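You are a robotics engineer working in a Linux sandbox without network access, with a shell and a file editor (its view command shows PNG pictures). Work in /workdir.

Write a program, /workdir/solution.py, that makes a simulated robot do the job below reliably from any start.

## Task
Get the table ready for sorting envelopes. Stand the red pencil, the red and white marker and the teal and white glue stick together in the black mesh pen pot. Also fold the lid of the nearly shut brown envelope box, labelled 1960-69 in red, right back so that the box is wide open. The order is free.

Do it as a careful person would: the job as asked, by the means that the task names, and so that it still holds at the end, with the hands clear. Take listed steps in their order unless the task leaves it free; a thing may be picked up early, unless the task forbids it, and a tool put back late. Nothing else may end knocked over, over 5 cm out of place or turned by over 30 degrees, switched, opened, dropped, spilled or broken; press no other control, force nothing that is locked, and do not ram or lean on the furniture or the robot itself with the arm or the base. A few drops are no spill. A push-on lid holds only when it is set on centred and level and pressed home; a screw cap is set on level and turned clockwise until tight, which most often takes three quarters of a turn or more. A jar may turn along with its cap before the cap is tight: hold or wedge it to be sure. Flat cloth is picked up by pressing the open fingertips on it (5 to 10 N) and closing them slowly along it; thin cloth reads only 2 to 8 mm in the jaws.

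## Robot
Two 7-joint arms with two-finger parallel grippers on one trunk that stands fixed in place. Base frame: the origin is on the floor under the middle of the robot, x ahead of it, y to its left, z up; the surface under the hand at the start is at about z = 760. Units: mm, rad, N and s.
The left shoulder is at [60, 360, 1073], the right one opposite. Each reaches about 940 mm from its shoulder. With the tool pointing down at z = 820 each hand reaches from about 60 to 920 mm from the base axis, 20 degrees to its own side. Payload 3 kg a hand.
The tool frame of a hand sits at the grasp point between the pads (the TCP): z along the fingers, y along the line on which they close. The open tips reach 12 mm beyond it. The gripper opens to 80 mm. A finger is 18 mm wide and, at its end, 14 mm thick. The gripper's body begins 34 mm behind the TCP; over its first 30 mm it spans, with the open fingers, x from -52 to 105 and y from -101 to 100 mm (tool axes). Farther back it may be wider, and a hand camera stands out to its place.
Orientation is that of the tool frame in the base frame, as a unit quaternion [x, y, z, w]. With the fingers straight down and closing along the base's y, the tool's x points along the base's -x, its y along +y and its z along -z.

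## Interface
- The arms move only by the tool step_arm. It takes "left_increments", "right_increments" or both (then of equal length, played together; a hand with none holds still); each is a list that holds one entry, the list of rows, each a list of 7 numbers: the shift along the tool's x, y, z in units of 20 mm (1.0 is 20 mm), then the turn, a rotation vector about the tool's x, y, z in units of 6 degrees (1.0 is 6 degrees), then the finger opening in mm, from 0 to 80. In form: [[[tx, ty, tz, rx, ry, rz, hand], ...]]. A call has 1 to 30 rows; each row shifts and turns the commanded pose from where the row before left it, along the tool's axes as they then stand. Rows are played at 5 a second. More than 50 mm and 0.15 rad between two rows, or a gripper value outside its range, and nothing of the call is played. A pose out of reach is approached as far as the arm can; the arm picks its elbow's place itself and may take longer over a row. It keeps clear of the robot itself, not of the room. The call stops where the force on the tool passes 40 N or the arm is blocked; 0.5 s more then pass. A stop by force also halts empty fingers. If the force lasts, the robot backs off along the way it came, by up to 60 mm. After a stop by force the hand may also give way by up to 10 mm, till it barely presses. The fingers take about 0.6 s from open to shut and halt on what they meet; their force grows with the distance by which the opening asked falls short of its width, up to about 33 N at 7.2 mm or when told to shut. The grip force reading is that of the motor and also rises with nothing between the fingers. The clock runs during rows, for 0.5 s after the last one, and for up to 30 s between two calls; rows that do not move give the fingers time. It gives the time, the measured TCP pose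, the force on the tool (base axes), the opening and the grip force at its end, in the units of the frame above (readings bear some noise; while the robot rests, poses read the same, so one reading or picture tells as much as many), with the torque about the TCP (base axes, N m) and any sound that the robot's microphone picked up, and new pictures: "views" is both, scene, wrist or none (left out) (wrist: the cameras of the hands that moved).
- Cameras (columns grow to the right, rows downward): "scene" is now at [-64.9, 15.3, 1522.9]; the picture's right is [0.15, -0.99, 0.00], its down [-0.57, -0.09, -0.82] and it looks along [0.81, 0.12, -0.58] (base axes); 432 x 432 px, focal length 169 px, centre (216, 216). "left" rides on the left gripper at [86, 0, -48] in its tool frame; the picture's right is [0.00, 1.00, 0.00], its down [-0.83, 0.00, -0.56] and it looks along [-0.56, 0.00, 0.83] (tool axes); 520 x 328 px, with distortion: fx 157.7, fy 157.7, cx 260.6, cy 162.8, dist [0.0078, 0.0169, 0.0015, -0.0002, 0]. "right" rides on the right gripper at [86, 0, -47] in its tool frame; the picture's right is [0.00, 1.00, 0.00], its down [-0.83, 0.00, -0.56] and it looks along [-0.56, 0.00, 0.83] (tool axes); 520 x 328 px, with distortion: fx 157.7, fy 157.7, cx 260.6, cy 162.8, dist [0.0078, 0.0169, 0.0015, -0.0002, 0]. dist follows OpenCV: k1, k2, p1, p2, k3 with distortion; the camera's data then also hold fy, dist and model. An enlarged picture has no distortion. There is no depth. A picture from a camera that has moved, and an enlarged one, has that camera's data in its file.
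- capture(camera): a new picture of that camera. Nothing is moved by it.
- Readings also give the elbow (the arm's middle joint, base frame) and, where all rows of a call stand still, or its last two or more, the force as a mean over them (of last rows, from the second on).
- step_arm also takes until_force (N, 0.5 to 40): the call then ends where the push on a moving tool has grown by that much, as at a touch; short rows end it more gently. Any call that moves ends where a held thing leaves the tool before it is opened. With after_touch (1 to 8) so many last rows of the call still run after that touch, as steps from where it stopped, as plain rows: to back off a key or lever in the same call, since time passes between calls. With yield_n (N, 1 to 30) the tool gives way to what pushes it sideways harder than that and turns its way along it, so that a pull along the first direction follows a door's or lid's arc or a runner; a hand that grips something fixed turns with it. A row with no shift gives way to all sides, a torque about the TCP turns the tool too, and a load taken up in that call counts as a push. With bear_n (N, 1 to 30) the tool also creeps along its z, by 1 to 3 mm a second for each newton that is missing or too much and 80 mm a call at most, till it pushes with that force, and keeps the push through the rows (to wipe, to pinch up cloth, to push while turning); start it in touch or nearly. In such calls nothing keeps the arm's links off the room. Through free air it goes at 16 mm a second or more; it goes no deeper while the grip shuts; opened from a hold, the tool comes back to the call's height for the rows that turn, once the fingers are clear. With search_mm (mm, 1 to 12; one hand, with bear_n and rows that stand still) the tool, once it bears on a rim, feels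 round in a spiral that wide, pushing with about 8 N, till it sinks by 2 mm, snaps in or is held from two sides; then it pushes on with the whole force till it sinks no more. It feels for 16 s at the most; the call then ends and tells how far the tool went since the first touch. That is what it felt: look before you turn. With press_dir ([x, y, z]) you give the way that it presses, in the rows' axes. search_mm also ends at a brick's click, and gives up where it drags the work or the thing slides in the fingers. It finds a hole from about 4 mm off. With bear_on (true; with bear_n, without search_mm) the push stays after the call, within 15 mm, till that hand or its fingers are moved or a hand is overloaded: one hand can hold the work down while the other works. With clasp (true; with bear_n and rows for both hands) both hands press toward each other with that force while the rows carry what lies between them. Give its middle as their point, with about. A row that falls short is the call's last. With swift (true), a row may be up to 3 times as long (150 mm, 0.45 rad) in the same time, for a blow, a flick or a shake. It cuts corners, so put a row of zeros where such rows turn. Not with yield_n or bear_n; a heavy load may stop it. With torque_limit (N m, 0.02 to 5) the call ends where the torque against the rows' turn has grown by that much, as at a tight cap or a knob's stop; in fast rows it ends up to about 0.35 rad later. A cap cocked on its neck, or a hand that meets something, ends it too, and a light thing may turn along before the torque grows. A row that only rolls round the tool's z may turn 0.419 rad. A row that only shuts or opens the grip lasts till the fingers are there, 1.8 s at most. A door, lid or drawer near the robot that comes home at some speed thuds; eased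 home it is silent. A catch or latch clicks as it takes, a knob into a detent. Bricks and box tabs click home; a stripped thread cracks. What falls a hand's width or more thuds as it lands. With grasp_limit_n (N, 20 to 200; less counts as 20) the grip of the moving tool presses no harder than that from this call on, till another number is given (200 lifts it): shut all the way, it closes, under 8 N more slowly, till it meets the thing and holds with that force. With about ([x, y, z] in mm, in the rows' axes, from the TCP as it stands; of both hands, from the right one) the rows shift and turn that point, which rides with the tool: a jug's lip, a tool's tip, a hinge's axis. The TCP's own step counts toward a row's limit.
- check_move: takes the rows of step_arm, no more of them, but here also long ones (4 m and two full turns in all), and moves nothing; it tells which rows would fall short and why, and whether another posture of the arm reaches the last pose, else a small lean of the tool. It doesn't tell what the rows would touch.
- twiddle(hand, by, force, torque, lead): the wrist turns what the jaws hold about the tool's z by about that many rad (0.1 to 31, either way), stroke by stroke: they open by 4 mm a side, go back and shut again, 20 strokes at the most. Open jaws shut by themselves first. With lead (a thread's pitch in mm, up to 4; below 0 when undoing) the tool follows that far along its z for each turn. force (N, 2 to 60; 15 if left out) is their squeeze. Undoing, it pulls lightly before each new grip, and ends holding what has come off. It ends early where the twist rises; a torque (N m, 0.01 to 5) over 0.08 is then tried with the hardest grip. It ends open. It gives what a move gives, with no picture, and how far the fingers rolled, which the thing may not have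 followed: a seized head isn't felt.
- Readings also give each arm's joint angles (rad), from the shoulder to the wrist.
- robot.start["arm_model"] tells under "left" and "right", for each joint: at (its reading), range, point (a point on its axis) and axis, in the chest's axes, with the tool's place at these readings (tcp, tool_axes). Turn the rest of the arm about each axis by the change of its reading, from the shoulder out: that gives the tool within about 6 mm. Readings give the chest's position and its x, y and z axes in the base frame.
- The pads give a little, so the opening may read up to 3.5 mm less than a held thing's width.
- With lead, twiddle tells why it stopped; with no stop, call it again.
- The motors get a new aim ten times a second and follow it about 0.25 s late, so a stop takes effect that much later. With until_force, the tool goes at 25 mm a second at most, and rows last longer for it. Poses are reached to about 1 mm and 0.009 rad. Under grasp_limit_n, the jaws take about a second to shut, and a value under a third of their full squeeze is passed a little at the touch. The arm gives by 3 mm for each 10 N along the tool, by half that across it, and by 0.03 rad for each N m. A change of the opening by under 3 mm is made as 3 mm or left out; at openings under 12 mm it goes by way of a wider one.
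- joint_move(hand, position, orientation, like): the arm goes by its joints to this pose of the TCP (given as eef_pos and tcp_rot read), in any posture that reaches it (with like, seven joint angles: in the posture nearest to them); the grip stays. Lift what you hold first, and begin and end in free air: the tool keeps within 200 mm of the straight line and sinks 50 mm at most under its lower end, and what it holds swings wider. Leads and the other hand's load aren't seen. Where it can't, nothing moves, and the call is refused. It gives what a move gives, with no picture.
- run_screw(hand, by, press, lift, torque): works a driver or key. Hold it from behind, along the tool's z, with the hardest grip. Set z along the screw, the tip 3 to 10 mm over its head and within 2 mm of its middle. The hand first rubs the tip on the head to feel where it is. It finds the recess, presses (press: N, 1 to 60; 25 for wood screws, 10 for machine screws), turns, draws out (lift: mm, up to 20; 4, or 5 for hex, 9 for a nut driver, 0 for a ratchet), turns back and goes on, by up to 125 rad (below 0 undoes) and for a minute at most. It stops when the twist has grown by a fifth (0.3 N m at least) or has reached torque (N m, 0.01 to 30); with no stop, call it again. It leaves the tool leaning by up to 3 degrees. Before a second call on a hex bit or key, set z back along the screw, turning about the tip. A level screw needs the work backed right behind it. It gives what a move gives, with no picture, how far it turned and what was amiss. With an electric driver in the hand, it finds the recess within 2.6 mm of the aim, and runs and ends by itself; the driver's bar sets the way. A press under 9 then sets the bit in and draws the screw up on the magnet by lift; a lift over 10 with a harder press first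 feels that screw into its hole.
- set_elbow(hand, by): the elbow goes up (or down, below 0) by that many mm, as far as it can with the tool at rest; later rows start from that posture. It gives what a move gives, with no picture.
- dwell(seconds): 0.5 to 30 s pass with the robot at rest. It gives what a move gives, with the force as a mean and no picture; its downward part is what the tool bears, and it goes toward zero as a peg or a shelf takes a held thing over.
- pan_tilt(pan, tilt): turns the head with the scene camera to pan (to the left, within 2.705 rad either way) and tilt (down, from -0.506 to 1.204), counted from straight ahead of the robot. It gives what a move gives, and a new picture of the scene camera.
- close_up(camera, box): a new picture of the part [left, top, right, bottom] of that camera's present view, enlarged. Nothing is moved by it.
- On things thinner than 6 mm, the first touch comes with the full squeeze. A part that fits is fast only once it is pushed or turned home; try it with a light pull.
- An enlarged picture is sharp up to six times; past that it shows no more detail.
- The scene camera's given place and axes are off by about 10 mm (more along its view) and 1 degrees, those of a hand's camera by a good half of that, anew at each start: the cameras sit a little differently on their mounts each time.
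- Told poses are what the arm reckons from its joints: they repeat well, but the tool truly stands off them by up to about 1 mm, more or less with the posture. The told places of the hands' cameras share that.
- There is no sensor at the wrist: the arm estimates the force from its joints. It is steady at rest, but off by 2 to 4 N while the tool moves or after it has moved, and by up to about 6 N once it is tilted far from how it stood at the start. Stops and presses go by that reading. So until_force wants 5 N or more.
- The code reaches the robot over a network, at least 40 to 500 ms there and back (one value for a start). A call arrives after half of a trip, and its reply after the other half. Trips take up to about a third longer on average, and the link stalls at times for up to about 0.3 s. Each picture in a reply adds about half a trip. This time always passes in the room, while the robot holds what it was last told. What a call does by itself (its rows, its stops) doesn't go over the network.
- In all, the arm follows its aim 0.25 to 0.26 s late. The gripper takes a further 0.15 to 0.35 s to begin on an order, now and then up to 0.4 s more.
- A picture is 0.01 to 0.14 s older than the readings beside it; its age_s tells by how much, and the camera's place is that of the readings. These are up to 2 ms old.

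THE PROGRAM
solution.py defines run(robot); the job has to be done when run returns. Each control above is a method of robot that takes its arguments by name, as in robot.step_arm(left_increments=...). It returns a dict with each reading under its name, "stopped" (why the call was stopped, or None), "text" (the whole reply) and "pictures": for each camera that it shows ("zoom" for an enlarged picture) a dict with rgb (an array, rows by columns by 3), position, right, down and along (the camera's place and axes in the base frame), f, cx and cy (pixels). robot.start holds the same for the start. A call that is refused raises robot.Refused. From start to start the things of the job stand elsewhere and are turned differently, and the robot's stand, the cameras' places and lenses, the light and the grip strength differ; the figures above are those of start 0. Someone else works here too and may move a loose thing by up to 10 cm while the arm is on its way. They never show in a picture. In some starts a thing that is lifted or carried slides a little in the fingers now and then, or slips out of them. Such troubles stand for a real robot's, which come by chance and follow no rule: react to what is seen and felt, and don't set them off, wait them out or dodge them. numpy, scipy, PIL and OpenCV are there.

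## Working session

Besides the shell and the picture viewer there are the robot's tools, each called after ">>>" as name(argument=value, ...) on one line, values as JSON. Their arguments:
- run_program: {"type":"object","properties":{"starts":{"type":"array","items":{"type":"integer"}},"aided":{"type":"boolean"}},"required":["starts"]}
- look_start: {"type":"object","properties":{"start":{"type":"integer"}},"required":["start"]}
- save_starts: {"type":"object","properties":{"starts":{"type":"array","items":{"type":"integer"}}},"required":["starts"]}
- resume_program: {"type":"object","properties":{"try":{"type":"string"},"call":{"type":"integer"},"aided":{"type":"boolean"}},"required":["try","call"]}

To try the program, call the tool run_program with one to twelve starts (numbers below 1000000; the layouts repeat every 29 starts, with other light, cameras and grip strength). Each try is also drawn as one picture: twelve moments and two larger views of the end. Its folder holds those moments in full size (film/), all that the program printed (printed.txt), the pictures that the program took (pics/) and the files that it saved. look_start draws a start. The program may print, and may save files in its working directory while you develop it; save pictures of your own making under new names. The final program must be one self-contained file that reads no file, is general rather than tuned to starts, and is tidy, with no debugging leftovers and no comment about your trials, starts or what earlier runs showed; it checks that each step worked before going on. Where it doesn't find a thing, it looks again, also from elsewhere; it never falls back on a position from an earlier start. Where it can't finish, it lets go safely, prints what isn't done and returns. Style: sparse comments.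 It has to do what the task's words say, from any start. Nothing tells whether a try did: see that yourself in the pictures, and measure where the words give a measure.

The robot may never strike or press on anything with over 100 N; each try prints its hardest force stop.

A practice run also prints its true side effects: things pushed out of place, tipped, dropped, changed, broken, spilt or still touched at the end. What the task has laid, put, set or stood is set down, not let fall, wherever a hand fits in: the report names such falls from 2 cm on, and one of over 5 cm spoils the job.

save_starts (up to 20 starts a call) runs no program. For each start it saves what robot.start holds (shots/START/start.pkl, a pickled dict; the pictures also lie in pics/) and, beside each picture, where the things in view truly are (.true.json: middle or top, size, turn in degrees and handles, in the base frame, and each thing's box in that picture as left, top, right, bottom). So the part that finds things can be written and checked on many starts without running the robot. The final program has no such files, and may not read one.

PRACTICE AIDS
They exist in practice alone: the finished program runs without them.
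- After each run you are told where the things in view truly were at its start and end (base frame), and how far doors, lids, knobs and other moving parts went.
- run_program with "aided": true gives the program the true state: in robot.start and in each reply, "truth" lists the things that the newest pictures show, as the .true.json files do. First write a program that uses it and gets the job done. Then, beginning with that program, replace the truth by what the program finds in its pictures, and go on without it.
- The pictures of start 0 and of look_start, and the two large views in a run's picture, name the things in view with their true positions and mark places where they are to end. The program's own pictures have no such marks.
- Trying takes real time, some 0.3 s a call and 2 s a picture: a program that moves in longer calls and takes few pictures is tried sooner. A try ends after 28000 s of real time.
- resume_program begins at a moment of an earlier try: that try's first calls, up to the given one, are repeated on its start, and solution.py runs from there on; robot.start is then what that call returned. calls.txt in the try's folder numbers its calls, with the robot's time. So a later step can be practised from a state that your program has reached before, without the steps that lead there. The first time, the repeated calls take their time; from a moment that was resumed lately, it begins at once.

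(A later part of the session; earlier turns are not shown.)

```bash
cd /workdir; cat src/d_vision.py
```

```text
# ---------------------------------------------------------------- seeing

def level_grid(centre, span, step, z):
    """Points of a level plane round the centre, by rows of x and columns of y."""
    xs, ys = (c + np.arange(-int(s / step), int(s / step) + 1) * step for c, s in zip(centre, span))
    return np.stack(np.meshgrid(xs, ys, [z], indexing="ij"), -1)[:, :, 0]


def brightness(view):
    return np.log(view.rgb.astype(np.float32).mean(2) + 12)


def landmarks(view):
    """Rays to marked spots of a view, along the camera's own axes, and what the spots look like from above."""
    grid = level_grid(view.centre, (480, 480), 1.5, TABLE)
    flat = view.sample(brightness(view), grid)
    seen = ndimage.binary_erosion(np.isfinite(flat), iterations=6)
    flat = np.nan_to_num(flat, nan=float(np.nanmedian(flat)))
    flat = np.uint8(128 + 127 * np.tanh(2.5 * (flat - cv2.GaussianBlur(flat, (0, 0), 14))))
    spots, looks = cv2.SIFT_create(2500, contrastThreshold=0.02).detectAndCompute(flat, np.uint8(seen))
    if len(spots) < 2:
        return None
    points = grid[0, 0] + 1.5 * np.array([[spot.pt[1] - 0.25, spot.pt[0] - 0.25, 0] for spot in spots])
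    return unit(points - view.centre) @ view.axes, looks


def camera_error(views):
    """How a hand's camera sits off its told place, such that its rays to the same spot meet."""
    marks = [(view, mark) for view in views for mark in [landmarks(view)] if mark]
    pairs = []
    for (a, (rays_a, looks_a)), (b, (rays_b, looks_b)) in combinations(marks, 2):
        pairs += [(a.centre, a.axes, rays_a[m.queryIdx], b.centre, b.axes, rays_b[m.trainIdx])
                  for m, other in cv2.BFMatcher().knnMatch(looks_a, looks_b, k=2) if m.distance < 0.75 * other.distance]
    if len(pairs) < 30:
        raise Trouble("too little to see for setting up the camera")
    centre_a, axes_a, rays_a, centre_b, axes_b, rays_b = map(np.array, zip(*pairs))

    def misses(error):
        """By what angle each pair of rays misses sideways, and along the base line the table or the floor."""
        spin = Rotation.from_rotvec(error[3:]).as_matrix()
        u, v = np.einsum("nij,nj->ni", axes_a @ spin, rays_a), np.einsum("nij,nj->ni", axes_b @ spin, rays_b)
        a, b = centre_a + axes_a @ error[:3], centre_b + axes_b @ error[:3]
        base = unit(b - a)
        aside = (np.cross(u, v) * base).sum(1) / np.hypot(norm(np.cross(u, base)), norm(np.cross(v, base)))
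        along = []
        for z in (TABLE, 0):
            on_a, on_b = u * (z - a[:, 2:]) / u[:, 2:], v * (z - b[:, 2:]) / v[:, 2:]
            way = unit(base * [1, 1, 0])
            along.append(((a + on_a - b - on_b) * way).sum(1) / np.hypot(norm(on_a), norm(on_b)))
        return np.array([aside, *along])

    scale = np.repeat([6.0, 0.012], 3)
    error = np.zeros(6)
    for spread, levels in ((0.012, False), (0.004, False), (0.003, True), (0.0015, True)):
        near = np.abs(misses(error)) < 4 * spread
        near[1:] &= near[0] & levels
        error = least_squares(lambda e: np.append(misses(e)[near] / spread, 0.5 * e / scale), error,
                              x_scale=scale, loss="cauchy").x
    return error


def is_tinted(kind, along):
    return np.any([(along >= start) & (along <= end) for start, end in kind.tinted], 0)


def rod_scores(view, kind, heads, axes, potted=False):
    """From 0 to 1, how well the picture shows a rod at each place. In the pot, only its upper part counts."""
    along = np.linspace(0, kind.length, 22)[1:-1]
    along = np.append(along, [kind.tinted[0][0] - 5, kind.tinted[0][1] + 6])
    line = heads[:, None] + along[:, None] * axes[:, None]
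    side = unit(np.cross(axes, view.centre - heads))[:, None]
    flank = side * (kind.radius + 2.5 + 1.5 * norm(line - view.centre)[..., None] / view.f)
    near, aslant = line + 0.9 * kind.radius * np.cross(side, axes[:, None]), 0.35 * kind.radius * side
    *middle, left, right = view.sample(view.tints, np.stack([near - aslant, near + aslant, line + flank, line - flank]))
    middle = np.maximum(*middle)
    apart = middle - 0.7 * np.maximum(left, right) - 0.3 * np.minimum(left, right)
    tinted = is_tinted(kind, along)
    pale = np.clip(apart[..., LIGHT] / 0.5, -0.3, 1) - middle[..., kind.tint]
    marks = np.nan_to_num(np.where(tinted, apart[..., kind.tint], pale))
    if kind is PENCIL and not potted:
        marks = np.where(tinted, np.fmax(marks, 0.6 * pale), marks)
    counts = (line[..., 2] > TABLE + 60 * potted)[:, :-2]
    shares = [(marks[:, :-2] * (counts & part)).sum(1) / np.maximum((counts & part).sum(1), 1)
              for part in (tinted[:-2], ~tinted[:-2])]
    weight = 0.85 if kind is PENCIL else 0.5
    overrun = np.nan_to_num(middle[:, -2:, kind.tint]).mean(1)
    return weight * shares[0] + (1 - weight) * shares[1] - 0.1 * overrun


def draw_rod(kind, rod, eye, rays, soft):
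    """How far each ray meets the rod, and how far a tinted part of it, with edges softened over an angle."""
    start, slope = (eye - rod.head) @ rod.axis, rays @ rod.axis
    offset, across = eye - rod.head - start * rod.axis, rays - slope[:, None] * rod.axis
    sine = np.maximum(norm(across), 0.02)
    reach = -(across @ offset) / sine ** 2
    miss, along = norm(offset + reach[:, None] * across), start + reach * slope
    radius = np.interp(along, *np.transpose(kind.outline))
    chord = np.sqrt(np.maximum(radius ** 2 - miss ** 2, 0) + 0.3) * slope / sine
    blur = soft * norm(eye - rod.head - np.clip(along, 0, kind.length)[:, None] * rod.axis)

    def ramp(mm):
        return np.clip(0.5 + 0.5 * mm / blur, 0, 1)

    cover = ramp(radius - miss) * ramp((kind.length / 2 + np.abs(chord) - np.abs(along - kind.length / 2)) * sine)
    tint = sum((ramp((along - chord - low) * sine) if low > 0 else 1)
               * (ramp((high - along + chord) * sine) if high < kind.length else 1) for low, high in kind.tinted)
    return cover, cover * tint


def fit_rod(view, kind, place, start, doubt=lambda p: ()):
    """The numbers for which place(numbers) is the rod that the picture shows, and what is left unexplained."""
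    numbers = np.array(start, float)
    for margin, soft in ((7, 1.5), (3, 0.5)):
        rod = place(numbers)
        distance = norm(rod.middle - view.centre)
        corners = view.project(np.array([end + 25 * way for end in (rod.head, rod.tail) for way in (*np.eye(3), *-np.eye(3))]))
        low, high = np.clip(corners.min(0), 0, view.size - 2), np.clip(corners.max(0), 2, view.size)
        stride = max(1, int(0.6 * soft * view.f / distance))
        pixels = np.mgrid[int(low[0]):int(high[0]):stride, int(low[1]):int(high[1]):stride].reshape(2, -1).T
        rays = view.rays(pixels + 0.5)
        soft = max(soft / distance, 1.3 / view.f)
        near = draw_rod(kind, rod, view.centre, rays, soft + margin / distance)[0] > 0
        rays, seen = rays[near], view.tints[pixels[near, 1], pixels[near, 0]]
        cover, tint = draw_rod(kind, rod, view.centre, rays, soft)
        if min((cover < 0.1).sum(), (tint > 0.5).sum()) < 8:
            return numbers, np.inf
        ground = np.median(seen[cover < 0.1, LIGHT])
        rise = max(np.percentile(seen[cover - tint >= 0.5 * (cover - tint).max(), LIGHT], 60) - ground, 0.4)
        solid = np.maximum(seen[:, kind.tint], np.clip((seen[:, LIGHT] - ground) / rise * 1.4 - 0.3, 0, 1))

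        def misses(p):
            cover, tint = draw_rod(kind, place(p), view.centre, rays, soft)
            return np.concatenate([np.append(0.7 * (cover - solid), tint - seen[:, kind.tint]) * 30 / len(rays) ** 0.5,
                                   doubt(p)])

        fit = least_squares(lambda shift: misses(numbers + shift - 100), np.full(len(numbers), 100.0),
                            diff_step=1e-3, xtol=2e-4, max_nfev=15)
        numbers = numbers + fit.x - 100
    return numbers, fit.cost


def lying(kind, p):
    """A rod flat on the table: its middle, and its heading in degrees."""
    middle, way = np.array([p[0], p[1], TABLE + kind.radius]), heading(np.radians(p[2])) * kind.length / 2
    return Rod(middle - way, middle + way)


def upright(kind, p, sign):
    """A rod on end, its head up or, with a sign of -1, down."""
    middle, way = np.array([p[0], p[1], TABLE + kind.length / 2]), sign * Z * kind.length / 2
    return Rod(middle + way, middle - way)


def find_rod(view, kind, allowed, last_axis=np.zeros(3)):
    """The rod of that kind on the table, with its middle at a place that is allowed, or None."""
    rows, columns = np.nonzero(view.tints[..., kind.tint] > 0.4)
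    pixels, cap = np.column_stack([columns, rows]) + 0.5, np.mean(kind.tinted[0])

    def seeds(z):
        points = view.on_level(pixels, z)
        points = points[allowed(points, kind.length / 2 - cap + 5)]
        return points[np.unique(np.round(points[:, :2] / 3), axis=0, return_index=True)[1]]

    caps = seeds(TABLE + kind.radius)
    caps = caps[::len(caps) // 700 + 1]
    angles = np.tile(np.arange(0, 360, 5 if kind is PENCIL else 10), len(caps))
    axes = heading(np.radians(angles))
    heads = np.repeat(caps, len(angles) // max(len(caps), 1), 0) - cap * axes
    ways = [(partial(lying, kind), heads, axes, angles[:, None])]
    for sign in (1, -1) if kind is GLUE else ():
        heads = seeds(TABLE + kind.length / 2 + sign * (kind.length / 2 - cap)) + sign * cap * Z
        ways.append((partial(upright, kind, sign=sign), heads, np.tile(-sign * Z, (len(heads), 1)), heads[:, :0]))
    best = (0.5, None)
    for place, heads, axes, more in ways:
        middles = heads + axes * kind.length / 2
        kept = allowed(middles, 0)
        if kept.any():
            scores = rod_scores(view, kind, heads[kept], axes[kept])
            if scores.max() > 0.35:
                start = np.append(middles[kept][scores.argmax(), :2], more[kept][scores.argmax()])
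                starts = [start]
                if kind is PENCIL:
                    starts.append(start + [*heading(np.radians(start[2]))[:2] * (2 * cap - kind.length), 180])
                fits = [(place(numbers), left) for numbers, left in map(partial(fit_rod, view, kind, place), starts)]
                rod, left = min(fits, key=lambda fit: fit[1] * (1 - 0.1 * fit[0].axis @ last_axis))
                score = rod_scores(view, kind, rod.head[None], rod.axis[None])[0] * allowed(rod.middle[None], 5)[0]
                if DEBUG: print('   ',kind.name,rod.middle.round(1),rod.axis.round(2),'coarse %.2f fine %.2f left %.1f'%(scores.max(),score,left))
                best = max(best, (score, rod), key=lambda pair: pair[0])
    return best[1]


def find_held(view, kind, held, pos, rot):
    """How the rod sits in the tool frame now: it may have slid along itself or swung about the pads, most likely down.

    Rod and camera lie in the tool's plane of x and z, whose points are complex numbers here."""
    eye, head, axis, middle, up = (p[0] + 1j * p[2] for p in (
        rot.T @ (view.centre - pos), held.head, held.axis, held.middle, rot[2]))
    rays = np.exp(1j * np.radians(np.arange(62, 168, 0.3)))
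    swing, slide = np.mgrid[-45:46, -30:31].reshape(2, -1, 1)
    spin, unmoved = np.exp(-1j * np.radians(swing)), len(swing) // 2
    offset, slope = (eye / spin - head) / axis - slide, rays / spin / axis
    sides = np.sort([(edge - offset.imag) / slope.imag for edge in (-kind.radius, kind.radius)], 0)
    ends = np.sort([(edge - offset.real) / slope.real for edge in (0.5, kind.length - 0.5)], 0)
    reach = np.maximum(sides[0], ends[0])
    meets = (reach > 0) & (reach + 2 < np.minimum(sides[1], ends[1]))

    line = eye + rays * np.minimum(np.abs(sides[0, unmoved]), 170)
    points = pos + np.column_stack([line.real, 0 * line.real, line.imag]) @ rot.T
    aside = np.append(np.linspace(-0.6, 0.6, 5) * kind.radius, [kind.radius + 6, -kind.radius - 6])
    *seen, left, right = view.sample(view.tints, points + np.multiply.outer(aside, rot[:, 1])[:, None])
    seen = np.sort(seen, 0)[3]
    tint = seen[:, kind.tint]
    pale = np.clip((seen - np.minimum(left, right))[:, LIGHT] / 0.6, 0, 1) * (1 - tint)
    pale = np.where((eye / rays).imag < -15, pale, 0.45 * (1 - tint))  # says nothing between the fingers
    marks = np.where(is_tinted(kind, offset.real + reach * slope.real), tint + 0.3 * pale, pale) - 0.45
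    rise = (((middle + slide * axis) * spin - middle) * np.conj(up)).real
    steep = (axis * np.conj(up)).real ** 4
    doubt = np.hypot(swing * (0.2 + 0.25 * steep), slide * (0.5 - 0.4 * steep)) + 0.4 * np.maximum(rise, 0)
    scores = np.nansum(marks * meets, 1) - doubt[:, 0]
    best = scores.argmax()
    if True: global INFO; INFO = swing[best, 0], slide[best, 0], scores[best], scores[unmoved], scores[best] - scores[unmoved]
    if scores[best] < scores[unmoved] + 2.5:
        return held
    return held.moved(slide[best] * held.axis, np.eye(3)).moved(0, turn(Y, np.radians(swing[best, 0])))
DEBUG=False


def ring_scores(view, centre, span, step, radius, z):
    """For the places of a level grid, how well the picture's edges follow a ring round them."""
    reach = int((radius + 6) / step)
    grid = level_grid(centre, np.asarray(span) + reach * step, step, z)
    flat = view.sample(brightness(view), grid)
    slope = np.nan_to_num(np.gradient(cv2.GaussianBlur(flat, (0, 0), 0.9 / step), step)).astype(np.float32)
    slope = slope[0] + 1j * slope[1]
    edges = slope ** 2 / (np.abs(slope) ** 2 + 0.02 ** 2) * (np.nan_to_num(flat) < np.log(170))
    offset = np.mgrid[-reach:reach + 1, -reach:reach + 1] * step
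    offset = offset[0] + 1j * offset[1]
    band = np.exp(-0.5 * ((np.abs(offset) - radius) / 1.6) ** 2)
    scores = fftconvolve(edges, band * np.exp(-2j * np.angle(offset)), "valid").real
    seen = fftconvolve(np.isfinite(flat), band, "valid")
    return grid[reach:-reach, reach:-reach], scores / np.maximum(seen, 0.35 * band.sum())


def find_pot(view, centre, span):
    """The middle of the pot's foot, known by its rim and its base ring, or None."""
    step = max(0.7, min(norm(centre - view.centre) / view.f, max(span) / 120))
    grid, rim = ring_scores(view, centre, span, step, 39.3, POT_RIM - 3)
    base = ring_scores(view, centre, span, step, 39.8, TABLE + 11)[1]
    scores = rim + 0.6 * ndimage.maximum_filter(base, int(2 / step) * 2 + 1) + 0.2 * base
    best = np.unravel_index(scores.argmax(), scores.shape)
    if DEBUG:
        far = norm(grid - grid[best]) > 25
        global INFO; INFO = rim[best], base[best], scores[best], scores[far].max() if far.any() else 0
    return at_height(grid[best], TABLE) if scores[best] > 0.8 else None


def pot_has_moved(view, pot):
    """Whether the place of the rim is in view and the rim is not there."""
    if view.sees(at_height(pot, POT_RIM) + POT_RADIUS * heading(circle(10))).mean() < 0.35:
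        return False
    grid, rim = ring_scores(view, pot, (20, 20), 0.7, 39.3, POT_RIM - 3)
    near = norm((grid - pot)[..., :2]) < 7
    if DEBUG: global INFO; INFO = rim[near].max(), rim[~near].max(), *(grid.reshape(-1,3)[rim.argmax()] - pot)[:2]
    return rim[near].max() < max(0.2, 0.8 * rim[~near].max())


def marks_in_pot(view, pot, z):
    """A level grid over the pot, its points' distance from the middle, and where it shows red, teal and white."""
    grid = level_grid(pot, (70, 70), 1, z)
    red, teal, light = np.moveaxis(np.nan_to_num(view.sample(view.tints, grid)), -1, 0)
    out = norm((grid - pot)[..., :2])
    return grid, out, (red > 0.4, teal > 0.4, light > np.percentile(light[out < 30], 25) + 1)


def taken_places(view, pot):
    """The points of the pot's mouth under which something stands."""
    grid, out, marks = marks_in_pot(view, pot, POT_RIM + 3)
    return grid[ndimage.binary_opening(np.any(marks, 0), iterations=2) & (out < POT_INSIDE)]


def find_in_pot(view, kind, pot):
    """The top of such a rod if it stands in the pot, else None. A thick one shows as a disc, the pencil as a line."""
    grid, out, marks = marks_in_pot(view, pot, POT_FLOOR + min(kind.length, MARKER.length))
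    size = ndimage.distance_transform_edt(ndimage.binary_fill_holes(marks[kind.tint]))
    if kind is GLUE:
        size = np.maximum(size, ndimage.distance_transform_edt(ndimage.binary_fill_holes(marks[LIGHT])) - 3.5)
    size *= out < (32 if kind is GLUE else 52)
    disc = grid[np.unravel_index(size.argmax(), size.shape)] if size.max() > 6.2 else None
    if DEBUG: global INFO; INFO = 0, size.max()
    if kind is not PENCIL:
        return disc
    feet = level_grid(pot, (32, 32), 4, POT_FLOOR).reshape(-1, 3)
    feet = feet[norm((feet - pot)[:, :2]) < 33]
    rests = at_height(pot + np.multiply.outer([33, 24], heading(circle(6))).reshape(-1, 3), POT_RIM)
    axes = unit(rests[:, None] - feet).reshape(-1, 3)
    feet = np.tile(feet, (len(rests), 1))
    tops = feet + kind.length * axes
    scores = np.maximum(rod_scores(view, kind, feet, axes, True), rod_scores(view, kind, tops, -axes, True))
    scores *= norm(np.cross(axes, unit(view.centre - feet))) > 0.15
    if DEBUG: INFO = scores.max(), 0
    return tops[scores.argmax()] if scores.max() > 0.65 else None


def warmth(view):
    """Red less blue: high on brown card, low on the table, the label and the envelopes."""
    return cv2.GaussianBlur(view.rgb[..., 0].astype(np.float32) - view.rgb[..., 2], (0, 0), 0.7)


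def front_marks(width):
    """Pairs of points, a warm one and a cold one, across the edges of the box's front and of its label."""
    edges = (((-3, 0), (-167, 0), (0, 1), 14), ((2, 8), (2, 100), (-1, 0), 8), ((-172, 8), (-172, 60), (1, 0), 3),
             ((-31, 17), (-130, 17), (0, -1), 8), ((-31, 51), (-130, 51), (0, 1), 8), ((-26, 21), (-26, 47), (1, 0), 4),
             ((-135, 21), (-135, 47), (-1, 0), 4), ((-51, 21), (-51, 47), (-1, 0), 2))
    pairs = np.hstack([np.linspace(start, end, count) + width * np.multiply.outer([1, -1], way)[:, None]
                       for start, end, way, count in edges])
    return np.insert(pairs + [0, TABLE], 0, 1.5, -1)


def lid_angle(view, box):
    """The lid's angle: at rest while card covers the envelopes, else that of its edge against the dark."""
    warm = warmth(view)
    card = np.nanmedian(view.sample(warm, box.place([[1.5, y, TABLE + 62] for y in range(-160, -10, 5)])))
    top = view.sample(warm, box.place([[x, y, HINGE_Z] for x in range(25, 90, 8) for y in range(-165, -75, 8)]))
    if not (top < 0.5 * card).mean() > 0.5:
        return LID_AT_REST
    angles = np.arange(60, 200, 2.0)
    pairs = np.array([[[box.on_lid(0, out, up, angle) for out in range(15, 115, 5)] for up in (-7, 7)] for angle in angles])
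    inner, outer = view.sample(warm, pairs).transpose(1, 0, 2)
    return angles[np.nan_to_num(np.tanh((inner - outer) / (0.5 * card))).mean(1).argmax()]


def find_box(view, near=None):
    """The box with the label and the nearly shut lid or, near where it was, with its lid at any angle; or None."""
    warm = warmth(view)

    def best_of(middle, span, step, yaws, width):
        marks, skirt = front_marks(width), [[0, y, HINGE_Z + 14] for y in range(-160, -100, 10)]
        places = level_grid(middle, span, step, 0).reshape(-1, 1, 3)
        best = (-1, None)
        for yaw in yaws:
            warmer, colder = view.sample(warm, places + (marks @ turn(Z, yaw).T)[:, None])
            scores = np.nan_to_num(np.tanh((warmer - colder) / 18)).mean(1)
            if near is None:
                shut = np.nan_to_num(view.sample(warm, places + skirt @ turn(Z, yaw).T)).mean(1)
                scores *= np.clip(shut / np.maximum(np.nan_to_num(warmer[:, :14]).mean(1), 10), 0.4, 1)
            if scores.max() > best[0]:
                best = (scores.max(), Box(*places[scores.argmax(), 0, :2], yaw, LID_AT_REST))
        return best

    middle, span = ((near.x, near.y), (60, 60)) if near else ((680, 100), (180, 320))
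    score, box = best_of(middle, span, 4, np.radians([-12, -6, 0, 6, 12]), 5)
    for step, width in ((1.5, 3), (0.5, 1.5)):
        box = best_of((box.x, box.y), (4 * step, 4 * step), step, box.yaw + np.radians(np.arange(-3, 4) * step * 0.7), width)[1]
    if DEBUG: global INFO; INFO = score
    if score < 0.5:
        return None
    box.angle = lid_angle(view, box)
    return box
```

```bash
cd /workdir; sed -n 1,310p src/e_job.py
```

```text
# ---------------------------------------------------------------- the job

WORK_AREA = np.array([[x, y, z] for x in (190, 740) for y in (-640, 600) for z in (TABLE, TABLE + 140)])


@dataclass
class Grasp:
    arm: Arm
    pos: np.ndarray
    rot: np.ndarray
    direct: bool


def around(points, margin):
    points = np.atleast_2d(points)
    return np.vstack([points + margin * step for step in (X, -X, Y, -Y)])


def hang(held):
    """The held rod's far end in the tool frame, and the tilt of the tool that stands it upright."""
    foot, top = sorted((held.head, held.tail), key=norm, reverse=True)
    return foot, -np.arctan2(foot[0] - top[0], foot[2] - top[2])


def tip_depth(tilt):
    """How far the fingertips reach below the tool's point."""
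    return 12 * np.cos(tilt) + 9 * np.abs(np.sin(tilt)) + 1


class Job:
    def __init__(self, robot):
        self.state = dict(robot.start)
        self.left, self.right = self.arms = [Arm(robot, self.state, name) for name in ("left", "right")]
        self.cameras = Cameras(robot, self.state, self.arms)
        self.desk = Desk()
        self.last_seen, self.potted, self.tried = {}, set(), []
        self.lid_open = False

    # -- finding things

    def make_way(self, arm=None):
        for other in self.arms:
            if other is not arm:
                other.park()

    def calibrate(self, arm):
        self.make_way(arm)
        views = []
        for x, y, z, yaw, tilt in ((470, 250, 1070, 180, 0), (500, 380, 1060, 115, 10), (520, 60, 1070, 245, 10),
                                   (610, 220, 1060, 180, 35), (560, 200, 1090, 90, 35), (470, 200, 1060, 215, -22)):
            pose = np.array([x, y * arm.side, z], float), slanted(np.radians(yaw * arm.side), np.radians(tilt))
            if views:
                arm.move([pose])
            else:
                arm.travel(*pose)
            views.append(self.cameras.wide(arm))
        arm.camera_error = camera_error(views)

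    def survey(self):
        """Looks over the table with the head, both arms out of the way."""
        self.make_way()
        view = self.cameras.head(WORK_AREA, 560)
        if self.desk.box is None:
            self.measure_box(find_box(view))
        pot = find_pot(view, np.array([470.0, -20.0, TABLE]), (290, 630))
        if pot is not None:
            self.last_seen[POT] = pot
        for kind in KINDS:
            rod = kind not in self.desk.inside and find_rod(view, kind, lambda p, more: self.desk.holds(p, 40 + more))
            if rod:
                self.last_seen[kind] = rod.middle

    def measure_box(self, box):
        """Looks at the box's front from near by: where it was seen, or else along the back of the table."""
        arm = self.right
        for y in (100, 0, 200, -100):
            guess = box or Box(650, y, 0, LID_AT_REST)
            rot = slanted(guess.yaw + np.pi, 0)
            self.make_way(arm)
            arm.travel(self.cameras.tool_for(arm, guess.place([-190, -110, TABLE + 340]), rot), rot)
            corners = guess.place([[x, y, z] for x in (-30, 150) for y in (-260, 70) for z in (TABLE, HINGE_Z + 70)])
            box = find_box(self.cameras.close(arm, corners) if box else self.cameras.wide(arm), box)
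            if box and np.hypot(box.x - guess.x, box.y - guess.y) < 45:
                self.desk.box = box
                return
        raise DeadEnd("the envelope box was not found")

    def hover(self, spot, height, aside=0):
        """Brings a hand's camera over the spot or so far beside it, looking straight down."""
        rots, options = slanted(circle(30), np.radians(34)), []
        eyes = at_height(spot, TABLE + height) - aside * heading(circle(30))
        for arm in self.arms:
            pos = self.cameras.tool_for(arm, eyes, rots)
            q, room = arm.postures(pos, rots)
            cost = 0.06 * np.abs(q - arm.joints).sum(1) + arm.across(pos) - np.minimum(room, 0.5) + 9 * (room < 0.1)
            options.append((cost.min(), arm, pos[cost.argmin()], rots[cost.argmin()]))
        _, arm, pos, rot = min(options, key=lambda option: option[0])
        self.make_way(arm)
        arm.travel(pos, rot, height=pos[2])
        return arm

    def places_to_look(self, thing):
        """Where it was last, then where the head sees it, then all along the table."""
        if thing in self.last_seen:
            yield self.last_seen.pop(thing)
        self.survey()
        if thing in self.last_seen:
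            yield self.last_seen.pop(thing)
        for x, y in ((-120, -330), (-250, -120), (-120, 30), (-250, 200), (-250, -430), (-180, -650)):
            yield self.desk.box.place([x, y, TABLE])

    def note_rods(self, view, spot, reach):
        """Brings up to date which rods are on the table within reach of the spot."""
        desk = self.desk

        def allowed(points, more):
            return desk.holds(points, more) & (norm((points - spot)[:, :2]) < reach + more)

        for kind in KINDS:
            rod = kind not in desk.inside and find_rod(view, kind, allowed)
            if rod:
                desk.rods[kind], self.last_seen[kind] = rod, rod.middle

    def locate(self, kind):
        """Tells whether the rod was found on the table."""
        self.desk.rods.pop(kind, None)
        for spot in self.places_to_look(kind):
            arm = self.hover(spot, 390, aside=110)
            self.note_rods(self.cameras.close(arm, around(at_height(spot, TABLE), 210)), spot, 260)
            if kind in self.desk.rods:
                return True
        return False

    def inspect_pot(self):
        """Looks into the pot from straight above: its exact place and what stands in it."""
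        desk = self.desk
        for spot in self.places_to_look(POT):
            for _ in range(3):
                arm = self.hover(spot, 400)
                view = self.cameras.close(arm, around(at_height(spot, POT_RIM), 85))
                pot = find_pot(view, spot, (45, 45))
                if pot is not None and norm(pot - spot) < 20:
                    desk.pot = self.last_seen[POT] = pot
                    desk.taken = taken_places(view, pot)
                    tops = {kind: find_in_pot(view, kind, pot) for kind in self.potted}
                    desk.inside = {kind: top for kind, top in tops.items() if top is not None}
                    return
                spot = pot if pot is not None else find_pot(self.cameras.close(arm, around(spot, 230)), spot, (190, 190))
                if spot is None:
                    break
        raise DeadEnd("the pen pot was not found")

    # -- grasping

    def rate(self, arm, pos, rot, opening, without=()):
        """How well each pose suits the arm; far below 0 where it does not."""
        clear = self.desk.clearance(pos, rot, opening, without)
        room = np.full(len(pos), -1.0)
        if (clear > 5).any():
            room[clear > 5] = arm.postures(pos[clear > 5], rot[clear > 5])[1]
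        return np.where(room > 0.15, 2 * np.minimum(room, 0.5) + np.minimum(clear, 25) / 20 - 0.4 * arm.across(pos), -99)

    def grasp_options(self, kind, rod):
        """Places, azimuths and tilts for the tool, the tilt that stands the rod up if it is held by an end, and merits."""
        if rod.standing:
            top = at_height(rod.middle, TABLE + kind.length - 17)
            return [(top, a, tilt, tilt, -2 * abs(tilt)) for a in circle(15) for tilt in np.radians([0, -25, 25])]
        options = []
        for top, down, merit in ((rod.tail, -rod.axis, 0), (rod.head, rod.axis, 1.0 * (kind is GLUE))):
            azimuth = np.arctan2(down[1], down[0])
            for tilt in np.radians([44, 35, 26]):
                pos = at_height(top + kind.inset * down, TABLE + tip_depth(tilt))
                options.append((pos, azimuth, tilt, tilt - np.pi / 2, merit + 1.5 * tilt))
            for tilt in np.radians([26, 0, -15]):
                for share in (0.12, 0.3, 0.5, 0.7, 0.88):
                    pos = at_height(top + share * kind.length * down, TABLE + tip_depth(tilt))
                    options.append((pos, azimuth, tilt, None, -abs(share - 0.5) - abs(tilt)))
        return options

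    def room_at_pot(self, arm, kind, tilt):
        """The room that the arm has with the rod in the pot and over it, on the second best side."""
        low, rot = at_height(self.desk.pot, POT_FLOOR + kind.length - kind.inset), slanted(circle(30), tilt)
        return np.sort(np.minimum(arm.postures(low, rot)[1], arm.postures(low + 120 * Z, rot)[1]))[-2]

    def plan_grasp(self, kind, before=None):
        """A grasp from which the rod can go into the pot, or else one to bring it to a better place, or None."""
        pos, azimuth, tilt, upright, merit = zip(*self.grasp_options(kind, self.desk.rods[kind]))
        pos, rot, merit = np.array(pos), slanted(azimuth, tilt), np.array(merit)
        for tried in self.tried:
            merit -= 4 * ((norm(pos - tried.pos) < 8) & (norm(rotvec(tried.rot.T @ rot)) < 0.3))
        best = (-10, None)
        for arm in self.arms:
            at_pot = {t: self.room_at_pot(arm, kind, t) for t in set(upright) - {None}}
            at_pot = np.array([at_pot.get(t, -1) for t in upright])
            scores = merit + self.rate(arm, pos, rot, self.opening_for(kind), [kind])
            scores += (at_pot > 0.25) * (10 + 2 * np.minimum(at_pot, 0.5) - 0.4 * arm.across(self.desk.pot))
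            if before and before.arm is arm:
                scores += 0.5 - 0.3 * norm(rotvec(before.rot.T @ rot))
            i = scores.argmax()
            if scores[i] > best[0]:
                best = (scores[i], Grasp(arm, pos[i], rot[i], at_pot[i] > 0.25))
        return best[1]

    def opening_for(self, kind):
        return 2 * kind.radius + (40 if self.desk.rods[kind].standing else 22)

    def look_again(self, arm, kind):
        """Looks for the rod near its place and tells by how much that has changed."""
        before = self.desk.rods.pop(kind)
        for reach in (30, 140):
            view = self.cameras.close(arm, around([before.head, before.tail], reach + 12))
            rod = find_rod(view, kind, lambda points, more: norm((points - before.middle)[:, :2]) < reach + more, before.axis)
            if rod:
                self.desk.rods[kind], self.last_seen[kind] = rod, rod.middle
                return rod.apart(before)
        raise Trouble(f"the {kind.name} is not where it was")

    def pick(self, kind):
        """Grasps the rod, planning anew whenever it turns out to lie elsewhere; None if the hand has no room."""
        grasp = None
        for _ in range(5):
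            grasp = self.plan_grasp(kind, grasp)
            if grasp is None:
                return None
            self.tried.append(grasp)
            arm = grasp.arm
            self.make_way(arm)
            arm.grip(self.opening_for(kind))
            above = grasp.pos + 90 * Z
            if norm(arm.pos - above) < 12 and norm(rotvec(arm.rot.T @ grasp.rot)) < 0.1:
                arm.move([(above, grasp.rot)])
            else:
                arm.travel(above, grasp.rot)
            if self.look_again(arm, kind) > 3:
                self.tried.pop()
            elif self.close_on(kind, grasp):
                return grasp
            else:
                arm.rise(above[2])
        raise Trouble(f"the {kind.name} could not be grasped")

    def close_on(self, kind, grasp):
        """Lowers the open fingers round the rod, looking on the way, and shuts them if it is still there."""
        arm, opening = grasp.arm, grasp.arm.opening
        for height in (38, 3):
            if arm.feel(grasp.pos + height * Z, grasp.rot, 7) or self.look_again(arm, kind) > 6:
                return False
        if kind is PENCIL:
            arm.feel(grasp.pos, grasp.rot, mm=1.2)
        elif not self.desk.rods[kind].standing:
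            arm.feel(grasp.pos + 1.5 * Z, grasp.rot, mm=1.2)
        arm.grip(0)
        if not 2 * kind.radius - 4.5 < arm.gap < 2 * kind.radius + 4:
            arm.grip(opening)
            return False
        arm.kind, arm.held = kind, self.desk.rods.pop(kind).seen_from(arm.pos, arm.rot)
        arm.held.head[1] = arm.held.tail[1] = 0
        return True

    def pushes(self, kind):
        """Spots on the rod, ways and lengths to push it by; first those that leave the most room for a grasp."""
        desk, rod, pushes = self.desk, self.desk.rods[kind], []
        along = np.linspace(-0.5, 0.5, 11) * kind.length
        before = desk.room(np.linspace(rod.head, rod.tail, 11), [kind])
        for side, spot, length in product((1, -1), along[1:-1:2], (30, 55, 80)):
            way, pivot = side * np.cross(Z, rod.axis), spot - np.copysign(np.hypot(spot, kind.length / 2), spot)
            line = rod.middle + pivot * rod.axis + np.outer(along - pivot, unit(rod.axis + length * way / (spot - pivot)))
            room, ahead = desk.room(line, [kind]), (along - pivot) / (spot - pivot) > 0.2
            if (room > np.minimum(before, 30))[ahead].all():
                pos, azimuth, tilt, _, _ = zip(*self.grasp_options(kind, Rod(line[0], line[-1])))
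                clear = desk.clearance(np.array(pos), slanted(azimuth, tilt), self.opening_for(kind), [kind]).clip(0, 30)
                merit = clear.max() + clear.mean() + 0.1 * np.minimum(room, 120).mean()
                pushes.append((merit, rod.middle + spot * rod.axis, way, length))
        return [push[1:] for push in sorted(pushes, key=lambda push: -push[0])]

    def push_clear(self, kind):
        """Pushes a rod that the hand has no room to grasp towards the open table, with one of the open fingers."""
        desk = self.desk
        azimuth, tilt, side, back = np.array(list(product(circle(10), np.radians([0, -20, 25, 42]), (1, -1), (0, 4, 10)))).T
        rot = slanted(azimuth, tilt)
        finger = rot[:, :, 1] * 47 * side[:, None] + rot[:, :, 2] * 12
        for spot, way, length in [] if desk.rods[kind].standing else self.pushes(kind):
            start = at_height(spot - np.outer(kind.radius + 14 + back, way) - finger, TABLE + tip_depth(tilt) + 1.5)
            end = start + np.outer(length + 5 + back, way)
            clear = np.min([desk.clearance(pos, rot, 80, [kind]) for pos in np.linspace(start, end, 5)], 0)
            able = np.flatnonzero(np.minimum(clear, desk.clearance(start, rot, 80)) > 4)
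            merit = np.minimum(clear, 20) / 20 + back / 25 - 2.5 * np.abs(tilt)
            for i in able[np.argsort(-merit[able])][:40]:
                rooms = [arm.postures(np.array([start[i], end[i]]), rot[[i, i]])[1].min() for arm in self.arms]
                if max(rooms) > 0.25:
                    return self.push(self.arms[np.argmax(rooms)], start[i], end[i], rot[i])
        raise DeadEnd(f"the hand has no room at the {kind.name}")

    def push(self, arm, start, end, rot):
        self.make_way(arm)
        arm.grip(80)
        arm.travel(start + 45 * Z, rot)
        if not arm.settle(start, rot, 3):
            arm.feel(end, rot, 8)
            arm.move([(arm.pos + 6 * unit(start - end), rot)])
        arm.rise()

    # -- carrying

    def check_grip(self, arm):
        kind = arm.kind
        if arm.gap < 0.7 * kind.radius:
            arm.kind = arm.held = None
```

```bash
cd /workdir; sed -n 311,600p src/e_job.py; cat src/dev.py src/z_dev.py
```

```text
            self.last_seen[kind] = arm.pos
            raise Trouble(f"the {kind.name} slipped out of the fingers")

    def check_hold(self, arm):
        """Looks how the rod sits in the fingers now."""
        self.check_grip(arm)
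        rod = arm.held.moved(arm.pos, arm.rot)
        view = self.cameras.close(arm, np.vstack([around([rod.head, rod.tail], 35), arm.pos]))
        arm.held = find_held(view, arm.kind, arm.held, arm.pos, arm.rot)

    def open_place(self, centre, radii, start, goal):
        """A place round the centre with much room, and not far off the way from the start to the goal."""
        places = centre + np.multiply.outer(radii, heading(circle(20))).reshape(-1, 3)
        detour = norm((places - start)[:, :2]) + norm((places - goal)[:, :2])
        return places[np.argmax(np.minimum(self.desk.room(places), 140) - 0.3 * detour)]

    def low_way(self, arm, stops):
        """A way through stops of (x, y, azimuth, tilt) for the rod's middle, as low as the things under it allow."""
        held, radius = arm.held, arm.kind.radius
        stops = np.array([[*(arm.pos + arm.rot @ held.middle)[:2], *bearing(arm.rot)], *stops])
        effort = np.cumsum(np.append(0, norm(np.diff(stops, axis=0) / [25, 25, 0.12, 0.12])))
        done = np.linspace(0, effort[-1], 3 * int(effort[-1] + 1) + 1)
        x, y, azimuth, tilt = (np.interp(done, effort, column) for column in stops.T)
        rot = slanted(azimuth, tilt)
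        pos = at_height(np.column_stack([x, y, x]) - rot @ held.middle, 0)
        aside = radius * np.cross(Y, held.axis)
        rod = placed(np.vstack([np.linspace(held.head, held.tail, 15) + s * aside for s in (-1, 1)]), pos, rot)
        hand = placed(hand_outline(arm.gap), pos, rot)
        margin = np.minimum(done / 2, 1)[:, None]
        z = np.maximum((self.desk.ground(rod, 22 * margin) + 20 - rod[..., 2]).max(1),
                       (self.desk.ground(hand, 10 * margin) + 12 - hand[..., 2]).max(1))
        return list(zip(at_height(pos, ndimage.maximum_filter1d(z, 5)), rot))[::3]

    def carry(self, arm, pos, rot, merit):
        """Takes the held rod to an open place near the best of the poses, and tells which that is."""
        azimuth, (to_azimuth, to_tilt) = bearing(arm.rot)[0], np.tile(bearing(rot), 2)
        turns = (to_azimuth - azimuth) % (2 * np.pi) - np.repeat([0, 2 * np.pi], len(pos))
        pos, rot = np.tile(pos, (2, 1)), np.tile(rot, (2, 1, 1))
        q, least = np.tile(arm.joints, (len(pos), 1)), 0.5
        for share in np.linspace(0, 1, 7):
            q, room = arm.chain.inverse(at_height(arm.pos + share * (pos - arm.pos), TABLE + 130),
                                        slanted(azimuth + share * turns, share ** 2 * to_tilt), q, 12)
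            least = np.minimum(least, room + 0.2)
        for up in (120, 0):
            q, room = arm.chain.inverse(pos + up * Z, rot, q, 25)
            least = np.minimum(least, room)
        scores = np.tile(merit, 2) + least - 0.06 * np.abs(turns) - 9 * (least < 0.15)
        start = arm.pos + arm.rot @ arm.held.middle
        for _ in range(12):
            i = scores.argmax()
            scores -= 0.4 * (np.abs(turns - turns[i]) < 0.6) + 200 * (np.arange(len(scores)) == i)
            goal = pos[i] + rot[i] @ arm.held.middle
            near = self.open_place(goal, [0, 120], start, goal)
            away = self.open_place(start, [0, 50, 100], start, near)
            for tilt in (0, to_tilt[i]):
                way = self.low_way(arm, [(*away[:2], azimuth, 0), (*near[:2], azimuth + turns[i], tilt)])
                if arm.reaches(way[::len(way) // 20 + 1] + [way[-1], (pos[i] + 120 * Z, rot[i]), (pos[i], rot[i])]):
                    arm.move(way, mm=48, rad=0.14)
                    self.check_grip(arm)
                    return i % len(merit)
        raise Trouble(f"the {arm.name} arm cannot carry the {arm.kind.name} there")

    def come_over(self, arm, pos, rot):
        """Goes on to a pose from near by, over whatever stands in between."""
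        azimuth, tilt = bearing(rot)
        now = bearing(arm.rot)[0]
        azimuth = now + (azimuth - now + np.pi) % (2 * np.pi) - np.pi
        way = self.low_way(arm, [(*(pos + rot @ arm.held.middle)[:2], azimuth, tilt)])
        arm.move(way + [(pos, rot)], mm=40, rad=0.14)
        self.check_grip(arm)

    def let_go(self, arm, by):
        arm.grip(arm.gap + by)
        arm.kind = arm.held = None
        arm.move([(arm.pos - 32 * arm.rot[:, 2] + 8 * Z, arm.rot)], mm=10)
        arm.rise(TABLE + 240)

    def rest_poses(self, arm, spot):
        """Poses all round in which the held rod stands or lies on the spot, as suits the grip."""
        upright = hang(arm.held)[1]
        standing = arm.kind is GLUE and abs(upright) < 0.6
        tilt = upright if standing else np.clip(upright - np.copysign(np.pi / 2, upright), -0.26, 0.77)
        rot = slanted(circle(30), tilt)
        rod = arm.held.moved(0, rot[0])
        depth = max(tip_depth(tilt), arm.kind.radius * (not standing) - min(rod.head[2], rod.tail[2]))
        return at_height(spot - rot @ arm.held.middle, TABLE + depth), rot

    def set_down(self, arm):
        """Puts the held rod on an open part of the table, if it can crosswise, where each arm reaches an end."""
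        self.check_hold(arm)
        spots = at_height(level_grid(self.desk.box.place([-190, 0, 0]) * X, (70, 200), 20, 0).reshape(-1, 3), TABLE)
        spot = spots[np.argmax(np.minimum(self.desk.room(spots), 150) - 0.15 * np.abs(spots[:, 1]))]
        pos, rot = self.rest_poses(arm, spot)
        i = self.carry(arm, pos, rot, self.rate(arm, pos, rot, arm.gap + 20) + np.abs(rot[:, 0, 1]))
        self.check_hold(arm)
        pos, rot = self.rest_poses(arm, spot)
        self.come_over(arm, pos[i] + 15 * Z, rot[i])
        arm.settle(pos[i] - 4 * Z, rot[i], 9)
        self.check_grip(arm)
        self.last_seen[arm.kind] = spot
        self.let_go(arm, 20)

    # -- into the pot

    def free_spot(self, kind, blocked):
        """A place in the pot with room all round; a thick rod goes near the wall, to leave room for the next."""
        spots = np.multiply.outer([0, 8, 14, 18, 22, 25], heading(circle(10))).reshape(-1, 3)
        taken = np.vstack([self.desk.taken, *blocked, self.desk.pot + 99 * X]) - self.desk.pot
        room = np.minimum(norm((spots[:, None] - taken)[..., :2]).min(1), POT_INSIDE + 1 - norm(spots)) - kind.radius
        return spots[np.argmax(np.minimum(room, 6.5) + 0.2 * room + (-0.12 if kind is PENCIL else 0.15) * norm(spots))]

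    def entries(self, arm, spot):
        """Poses all round that bring the rod as near to the pot's floor as the hand can go, and their merits."""
        desk, (foot, upright), azimuth = self.desk, hang(arm.held), circle(15)
        rot = slanted(azimuth, upright)
        if arm.kind is GLUE and not desk.inside:
            # It is no longer than the pot is deep, so it goes in aslant, with the fingers in the middle of the mouth.
            rot = slanted(azimuth, upright - np.radians(7))
            spot = at_height(rot @ foot, 0) - 5 * heading(azimuth)
        pos = at_height(desk.pot + spot, POT_FLOOR - 6) - rot @ foot
        hand = placed(hand_outline(arm.gap + 6), pos, rot)
        over_rim = np.abs(norm((hand - desk.pot)[..., :2]) - POT_INSIDE - 6) < 7
        short = np.maximum((POT_RIM + 2 - hand[..., 2]) * over_rim, 0).max(1)
        pos = pos + short[:, None] * Z
        clear = desk.clearance(pos + 6 * Z, rot, arm.gap + 12, [POT])
        return pos, rot, np.minimum(clear, 10) / 8 - np.maximum(short - 6, 0) / 20 - 5 * (short > 24)

    def insert(self, arm):
        """Stands the held rod on the floor of the pot and lets go."""
        kind, blocked, i = arm.kind, [], None
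        for _ in range(4):
            spot = self.free_spot(kind, blocked)
            if i is None:
                i = self.carry(arm, *self.entries(arm, spot))
                self.check_hold(arm)
            pos, rot = (part[i] for part in self.entries(arm, spot)[:2])
            foot = hang(arm.held)[0]
            above = at_height(pos, POT_RIM + 18 - (rot @ foot)[2])
            self.come_over(arm, above, rot)
            if pot_has_moved(self.cameras.close(arm, around(at_height(self.desk.pot, POT_RIM), 62)), self.desk.pot):
                raise Trouble("the pen pot is not where it was")
            self.potted.add(kind)
            arm.settle(pos, rot, 12)
            self.check_grip(arm)
            foot = arm.pos + arm.rot @ foot
            if foot[2] < POT_FLOOR + 20:
                break
            blocked.append(foot)
            arm.move([(above, rot)], mm=20)
            self.potted.remove(kind)
        else:
            raise Trouble(f"the {kind.name} would not go into the pot")
        if kind is not GLUE and norm(spot) > 5:
            lean = turn(np.cross(Z, spot), np.arctan2(max(POT_INSIDE - 3 - kind.radius - norm(spot), 0), 94))
            to_rim = [(foot + 1.5 * Z + lean @ (arm.pos - foot), lean @ arm.rot)]
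            if arm.reaches(to_rim):
                arm.play(arm.rows(to_rim, 4, 0.03))
        self.last_seen[kind] = foot
        self.let_go(arm, 6 if kind is GLUE else 12)

    def stand(self, kind):
        for _ in range(8):
            if self.desk.taken is None:
                self.inspect_pot()
            if kind in self.desk.inside:
                return
            if not self.locate(kind):
                if kind in self.potted:
                    raise DeadEnd(f"the {kind.name} was not found")
                self.potted.add(kind)  # it may have slipped into the pot
                self.desk.taken = None
                continue
            self.potted.discard(kind)
            grasp = self.pick(kind)
            if grasp is None:
                self.push_clear(kind)
            elif grasp.direct:
                self.insert(grasp.arm)
                self.desk.taken = None
            else:
                self.set_down(grasp.arm)
        raise Trouble(f"the {kind.name} is not in the pot")

    # -- the lid

    def lifter(self, angle, camera_up):
        """The pose in which the slanted fingers of the right hand bear the near corner of the lid's skirt."""
        box, side = self.desk.box, 1 if camera_up else -1
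        rot = slanted(box.yaw + side * np.pi / 2, side * np.radians(np.interp(angle, [18, 110], [40, 60])))
        return box.on_lid(-3, SKIRT_OUT, -SKIRT_DEPTH, angle) + rot @ [-9 * side, 0, 7], rot

    def catcher(self, angle):
        """The pose in which the slanted fingers of the left hand bear the outer edge of the lid's top."""
        box = self.desk.box
        rot = slanted(box.yaw - np.pi / 2, np.pi / 4)
        if angle < 135:
            return box.on_lid(50, LID_WIDTH - 18, 2, angle) - rot @ [9, 0, 12], rot
        return box.on_lid(50, LID_WIDTH, 2, angle) + rot @ [-9, 0, 6], rot

    def fold_lid(self):
        """The right hand lifts the lid over its balance; the left one catches it and eases it down."""
        if self.lid_open:
            return
        self.measure_box(self.desk.box)
        box, left, right = self.desk.box, self.left, self.right
        if box.angle < 165:
            start = min(box.angle, 95) - 1.5
            pos, rot = self.lifter(start, False)
            camera_up = self.desk.clearance(np.array([pos, pos - 30 * rot[:, 2]]), rot[None], 0, [box]).min() < 8
            pos, rot = self.lifter(start, camera_up)
            right.grip(0)
            right.travel(pos - 32 * rot[:, 2] + 25 * Z, rot, SAFE_Z + 70 * (start > 40))
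            if right.feel(pos - 28 * rot[:, 2], rot, 8) or right.feel(pos, rot, 8):
                raise Trouble("the fingers did not get under the lid")
            right.move([self.lifter(a, camera_up) for a in np.linspace(start, 88, 24)], mm=12)

            pos, rot = self.catcher(113)
            aside = turn(Z, box.yaw) @ Y
            left.grip(0)
            left.travel(pos + 90 * aside + 30 * Z, rot)
            left.move([(pos, rot)], mm=20)
            right.move([self.lifter(a, camera_up) for a in np.linspace(88, 106, 10)], mm=6)
            right.move([(right.pos - 90 * aside + 50 * Z, right.rot)], mm=25)
            left.move([self.catcher(a) for a in np.linspace(113, 170.5, 20)], mm=12)
            left.move([(left.pos + 32 * aside, rot)], mm=3)
            left.move([(left.pos + 20 * aside + 100 * Z, rot)], mm=25)
        self.check_lid()
        if not self.lid_open:
            raise Trouble("the lid is not wide open")

    def check_lid(self):
        self.make_way()
        box = self.desk.box
        corners = box.place([[x, y, z] for x in (-60, 400) for y in (-250, 250) for z in (TABLE, HINGE_Z + 100)])
        seen = find_box(self.cameras.head(corners, 560), box)
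        box.angle = seen.angle if seen else box.angle
        self.lid_open = box.angle > 165

    # -- all of it

    def recover(self):
        """Puts down what is held, takes the arms away, and has the pot looked at again."""
        for arm in self.arms:
            for step in (self.set_down, self.set_down, self.lower_and_release):
                with suppress(Trouble):
                    if arm.held:
                        step(arm)
            if arm.pos[2] < SAFE_Z - 5:
                arm.play(arm.rows([(arm.pos - 25 * arm.rot[:, 2], arm.rot)], 15, 0.1))
                arm.rise()
        for arm in self.arms:
            with suppress(Trouble):
                arm.park()
        self.desk.taken = None

    def lower_and_release(self, arm):
        self.last_seen[arm.kind] = arm.pos
        arm.feel(at_height(arm.pos, TABLE), arm.rot, mm=3)
        self.let_go(arm, 20)

    def attempt(self, step, *args, tries=3):
        """Tells whether the step worked within so many tries; a search in vain counts for many."""
        while tries > 0:
            try:
                step(*args)
                return True
            except Exception as why:
                print(why if isinstance(why, Trouble) else repr(why))
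                tries -= 7 if isinstance(why, DeadEnd) else 1
                self.recover()
        return False

    def run(self):
        for arm in self.arms:
            self.attempt(self.calibrate, arm)
        for _ in range(2 if self.attempt(self.survey, tries=8) else 0):
            self.attempt(self.stand, GLUE, tries=10)
            self.attempt(self.fold_lid)
            self.attempt(self.stand, MARKER, tries=10)
            self.attempt(self.stand, PENCIL, tries=10)
        self.attempt(self.make_way)
        missing = [f"the {kind.name} is not in the pen pot" for kind in KINDS if kind not in self.desk.inside]
        missing += [] if self.lid_open else ["the lid is not folded back"]
        print("Not done: " + "; ".join(missing) if missing else "Done.")


def run(robot):
    Job(robot).run()

import pickle as _pk
from PIL import Image as _Im
class Dev:
    """development wrapper: logs calls and saves pictures with their data"""
    def __init__(s,robot):
        s._r=robot; s.start=robot.start; s.Refused=robot.Refused; s.n=0; s.truth={}; s.state={}; s.tag=''; s.arms={}; s.log=[]
        s._note(robot.start,'start',{})
    def _note(s,r,name,kw):
        for t in r.get('truth',[]) or []:
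            s.truth[t['name']]=t
        s.state.update({k:v for k,v in r.items() if k not in('pictures','text','truth')})
        s.log.append((s.n,name,{k:v for k,v in kw.items() if 'increments' not in k},dict(s.state),r.get('truth'),r.get('stopped'),s.tag))
        for c,p in (r.get('pictures') or {}).items():
            d=dict(p); d['state']=dict(s.state); d['truth']=r.get('truth'); d['cam']=kw.get('camera',c); d['box']=kw.get('box')
            ok,buf=cv2.imencode('.png',p['rgb'][...,::-1]); d['rgb']=None; d['png']=buf.tobytes()
            d['err']={k:v.camera_error.copy() for k,v in getattr(s,'arms',{}).items()}
            _pk.dump(d,open(f"p{s.n:03d}_{d['cam']}{'_z' if c=='zoom' else ''}_{s.tag}.pkl",'wb'))
        if r.get('stopped') and 'as much as was asked' not in r['stopped'] and 'held thing left' not in r['stopped']: print(f'   [{s.n}] {name} stopped:',r['stopped'])
        for k in r:
            if ('sound' in k or 'heard' in k) and r[k]: print(f'   [{s.n}] {k}',r[k])
    def __getattr__(s,name):
        f=getattr(s._r,name)
        def call(**kw):
            s.n+=1
            try: r=f(**kw)
            except s.Refused as e:
                print(f'   [{s.n}] {name} refused:',e); raise
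            s._note(r,name,kw)
            if name=='check_move' and 'every row is in reach' not in r['text']: print(f'   [{s.n}] check:',r['text'][:70].replace('\n',' / '))
            return r
        return call

import functools as _ft, time as _time
def _trace(cls,names):
    for n in names:
        def mk(f,n):
            @_ft.wraps(f)
            def g(self,*a,**k):
                old=DEV.tag; DEV.tag=n.replace('_','')+''.join('-'+x.name.split()[0] for x in a if isinstance(x,Kind))
                if n in ('set_down','push_clear'): print(f"[{DEV.n}] {DEV.tag}")
                t0=_time.process_time(); n0=DEV.n
                try:
                    r=f(self,*a,**k)
                    if n=='plan_grasp':
                        if r is None: print(f'[{DEV.n}] no grasp')
                        else: print(f'[{DEV.n}]',a[0].name[:4],r.arm.name[0],r.pos[:2].round(),round(np.degrees(bearing(r.rot)[1])),'' if r.direct else 'relay')
                    if n=='check_hold' and INFO[4]>=2.5: print(f'[{DEV.n}] slid',[int(v) for v in INFO[:2]])
                    if n=='inspect_pot': DEV.notes.append((DEV.n,'inside',[k.name for k in self.desk.inside]))
                    return r
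                finally: DEV.tag=old; DEV.notes.append((DEV.n,n,n0,round(_time.process_time()-t0,1)))
            return g
        setattr(cls,n,mk(getattr(cls,n),n))
_trace(Job,[n for n in ['calibrate','survey','measure_box','locate','inspect_pot','plan_grasp','look_again','close_on','push_clear','check_hold','carry','come_over','set_down','insert','stand','fold_lid','check_lid','recover'] if hasattr(Job,n)])
def run(robot):
    global DEV,DEBUG
    np.set_printoptions(precision=2,suppress=True)
    DEV=Dev(robot); DEV.notes=[]
    job=Job(DEV); DEV.arms={a.name:a for a in job.arms}
    t=_time.time()
    try: job.run()
    finally: _pk.dump(DEV.log,open('log.pk','wb')); _pk.dump(DEV.notes,open('notes.pk','wb'))
    print('real',round(_time.time()-t),'cpu',round(_time.process_time()),'calls',DEV.n)
```

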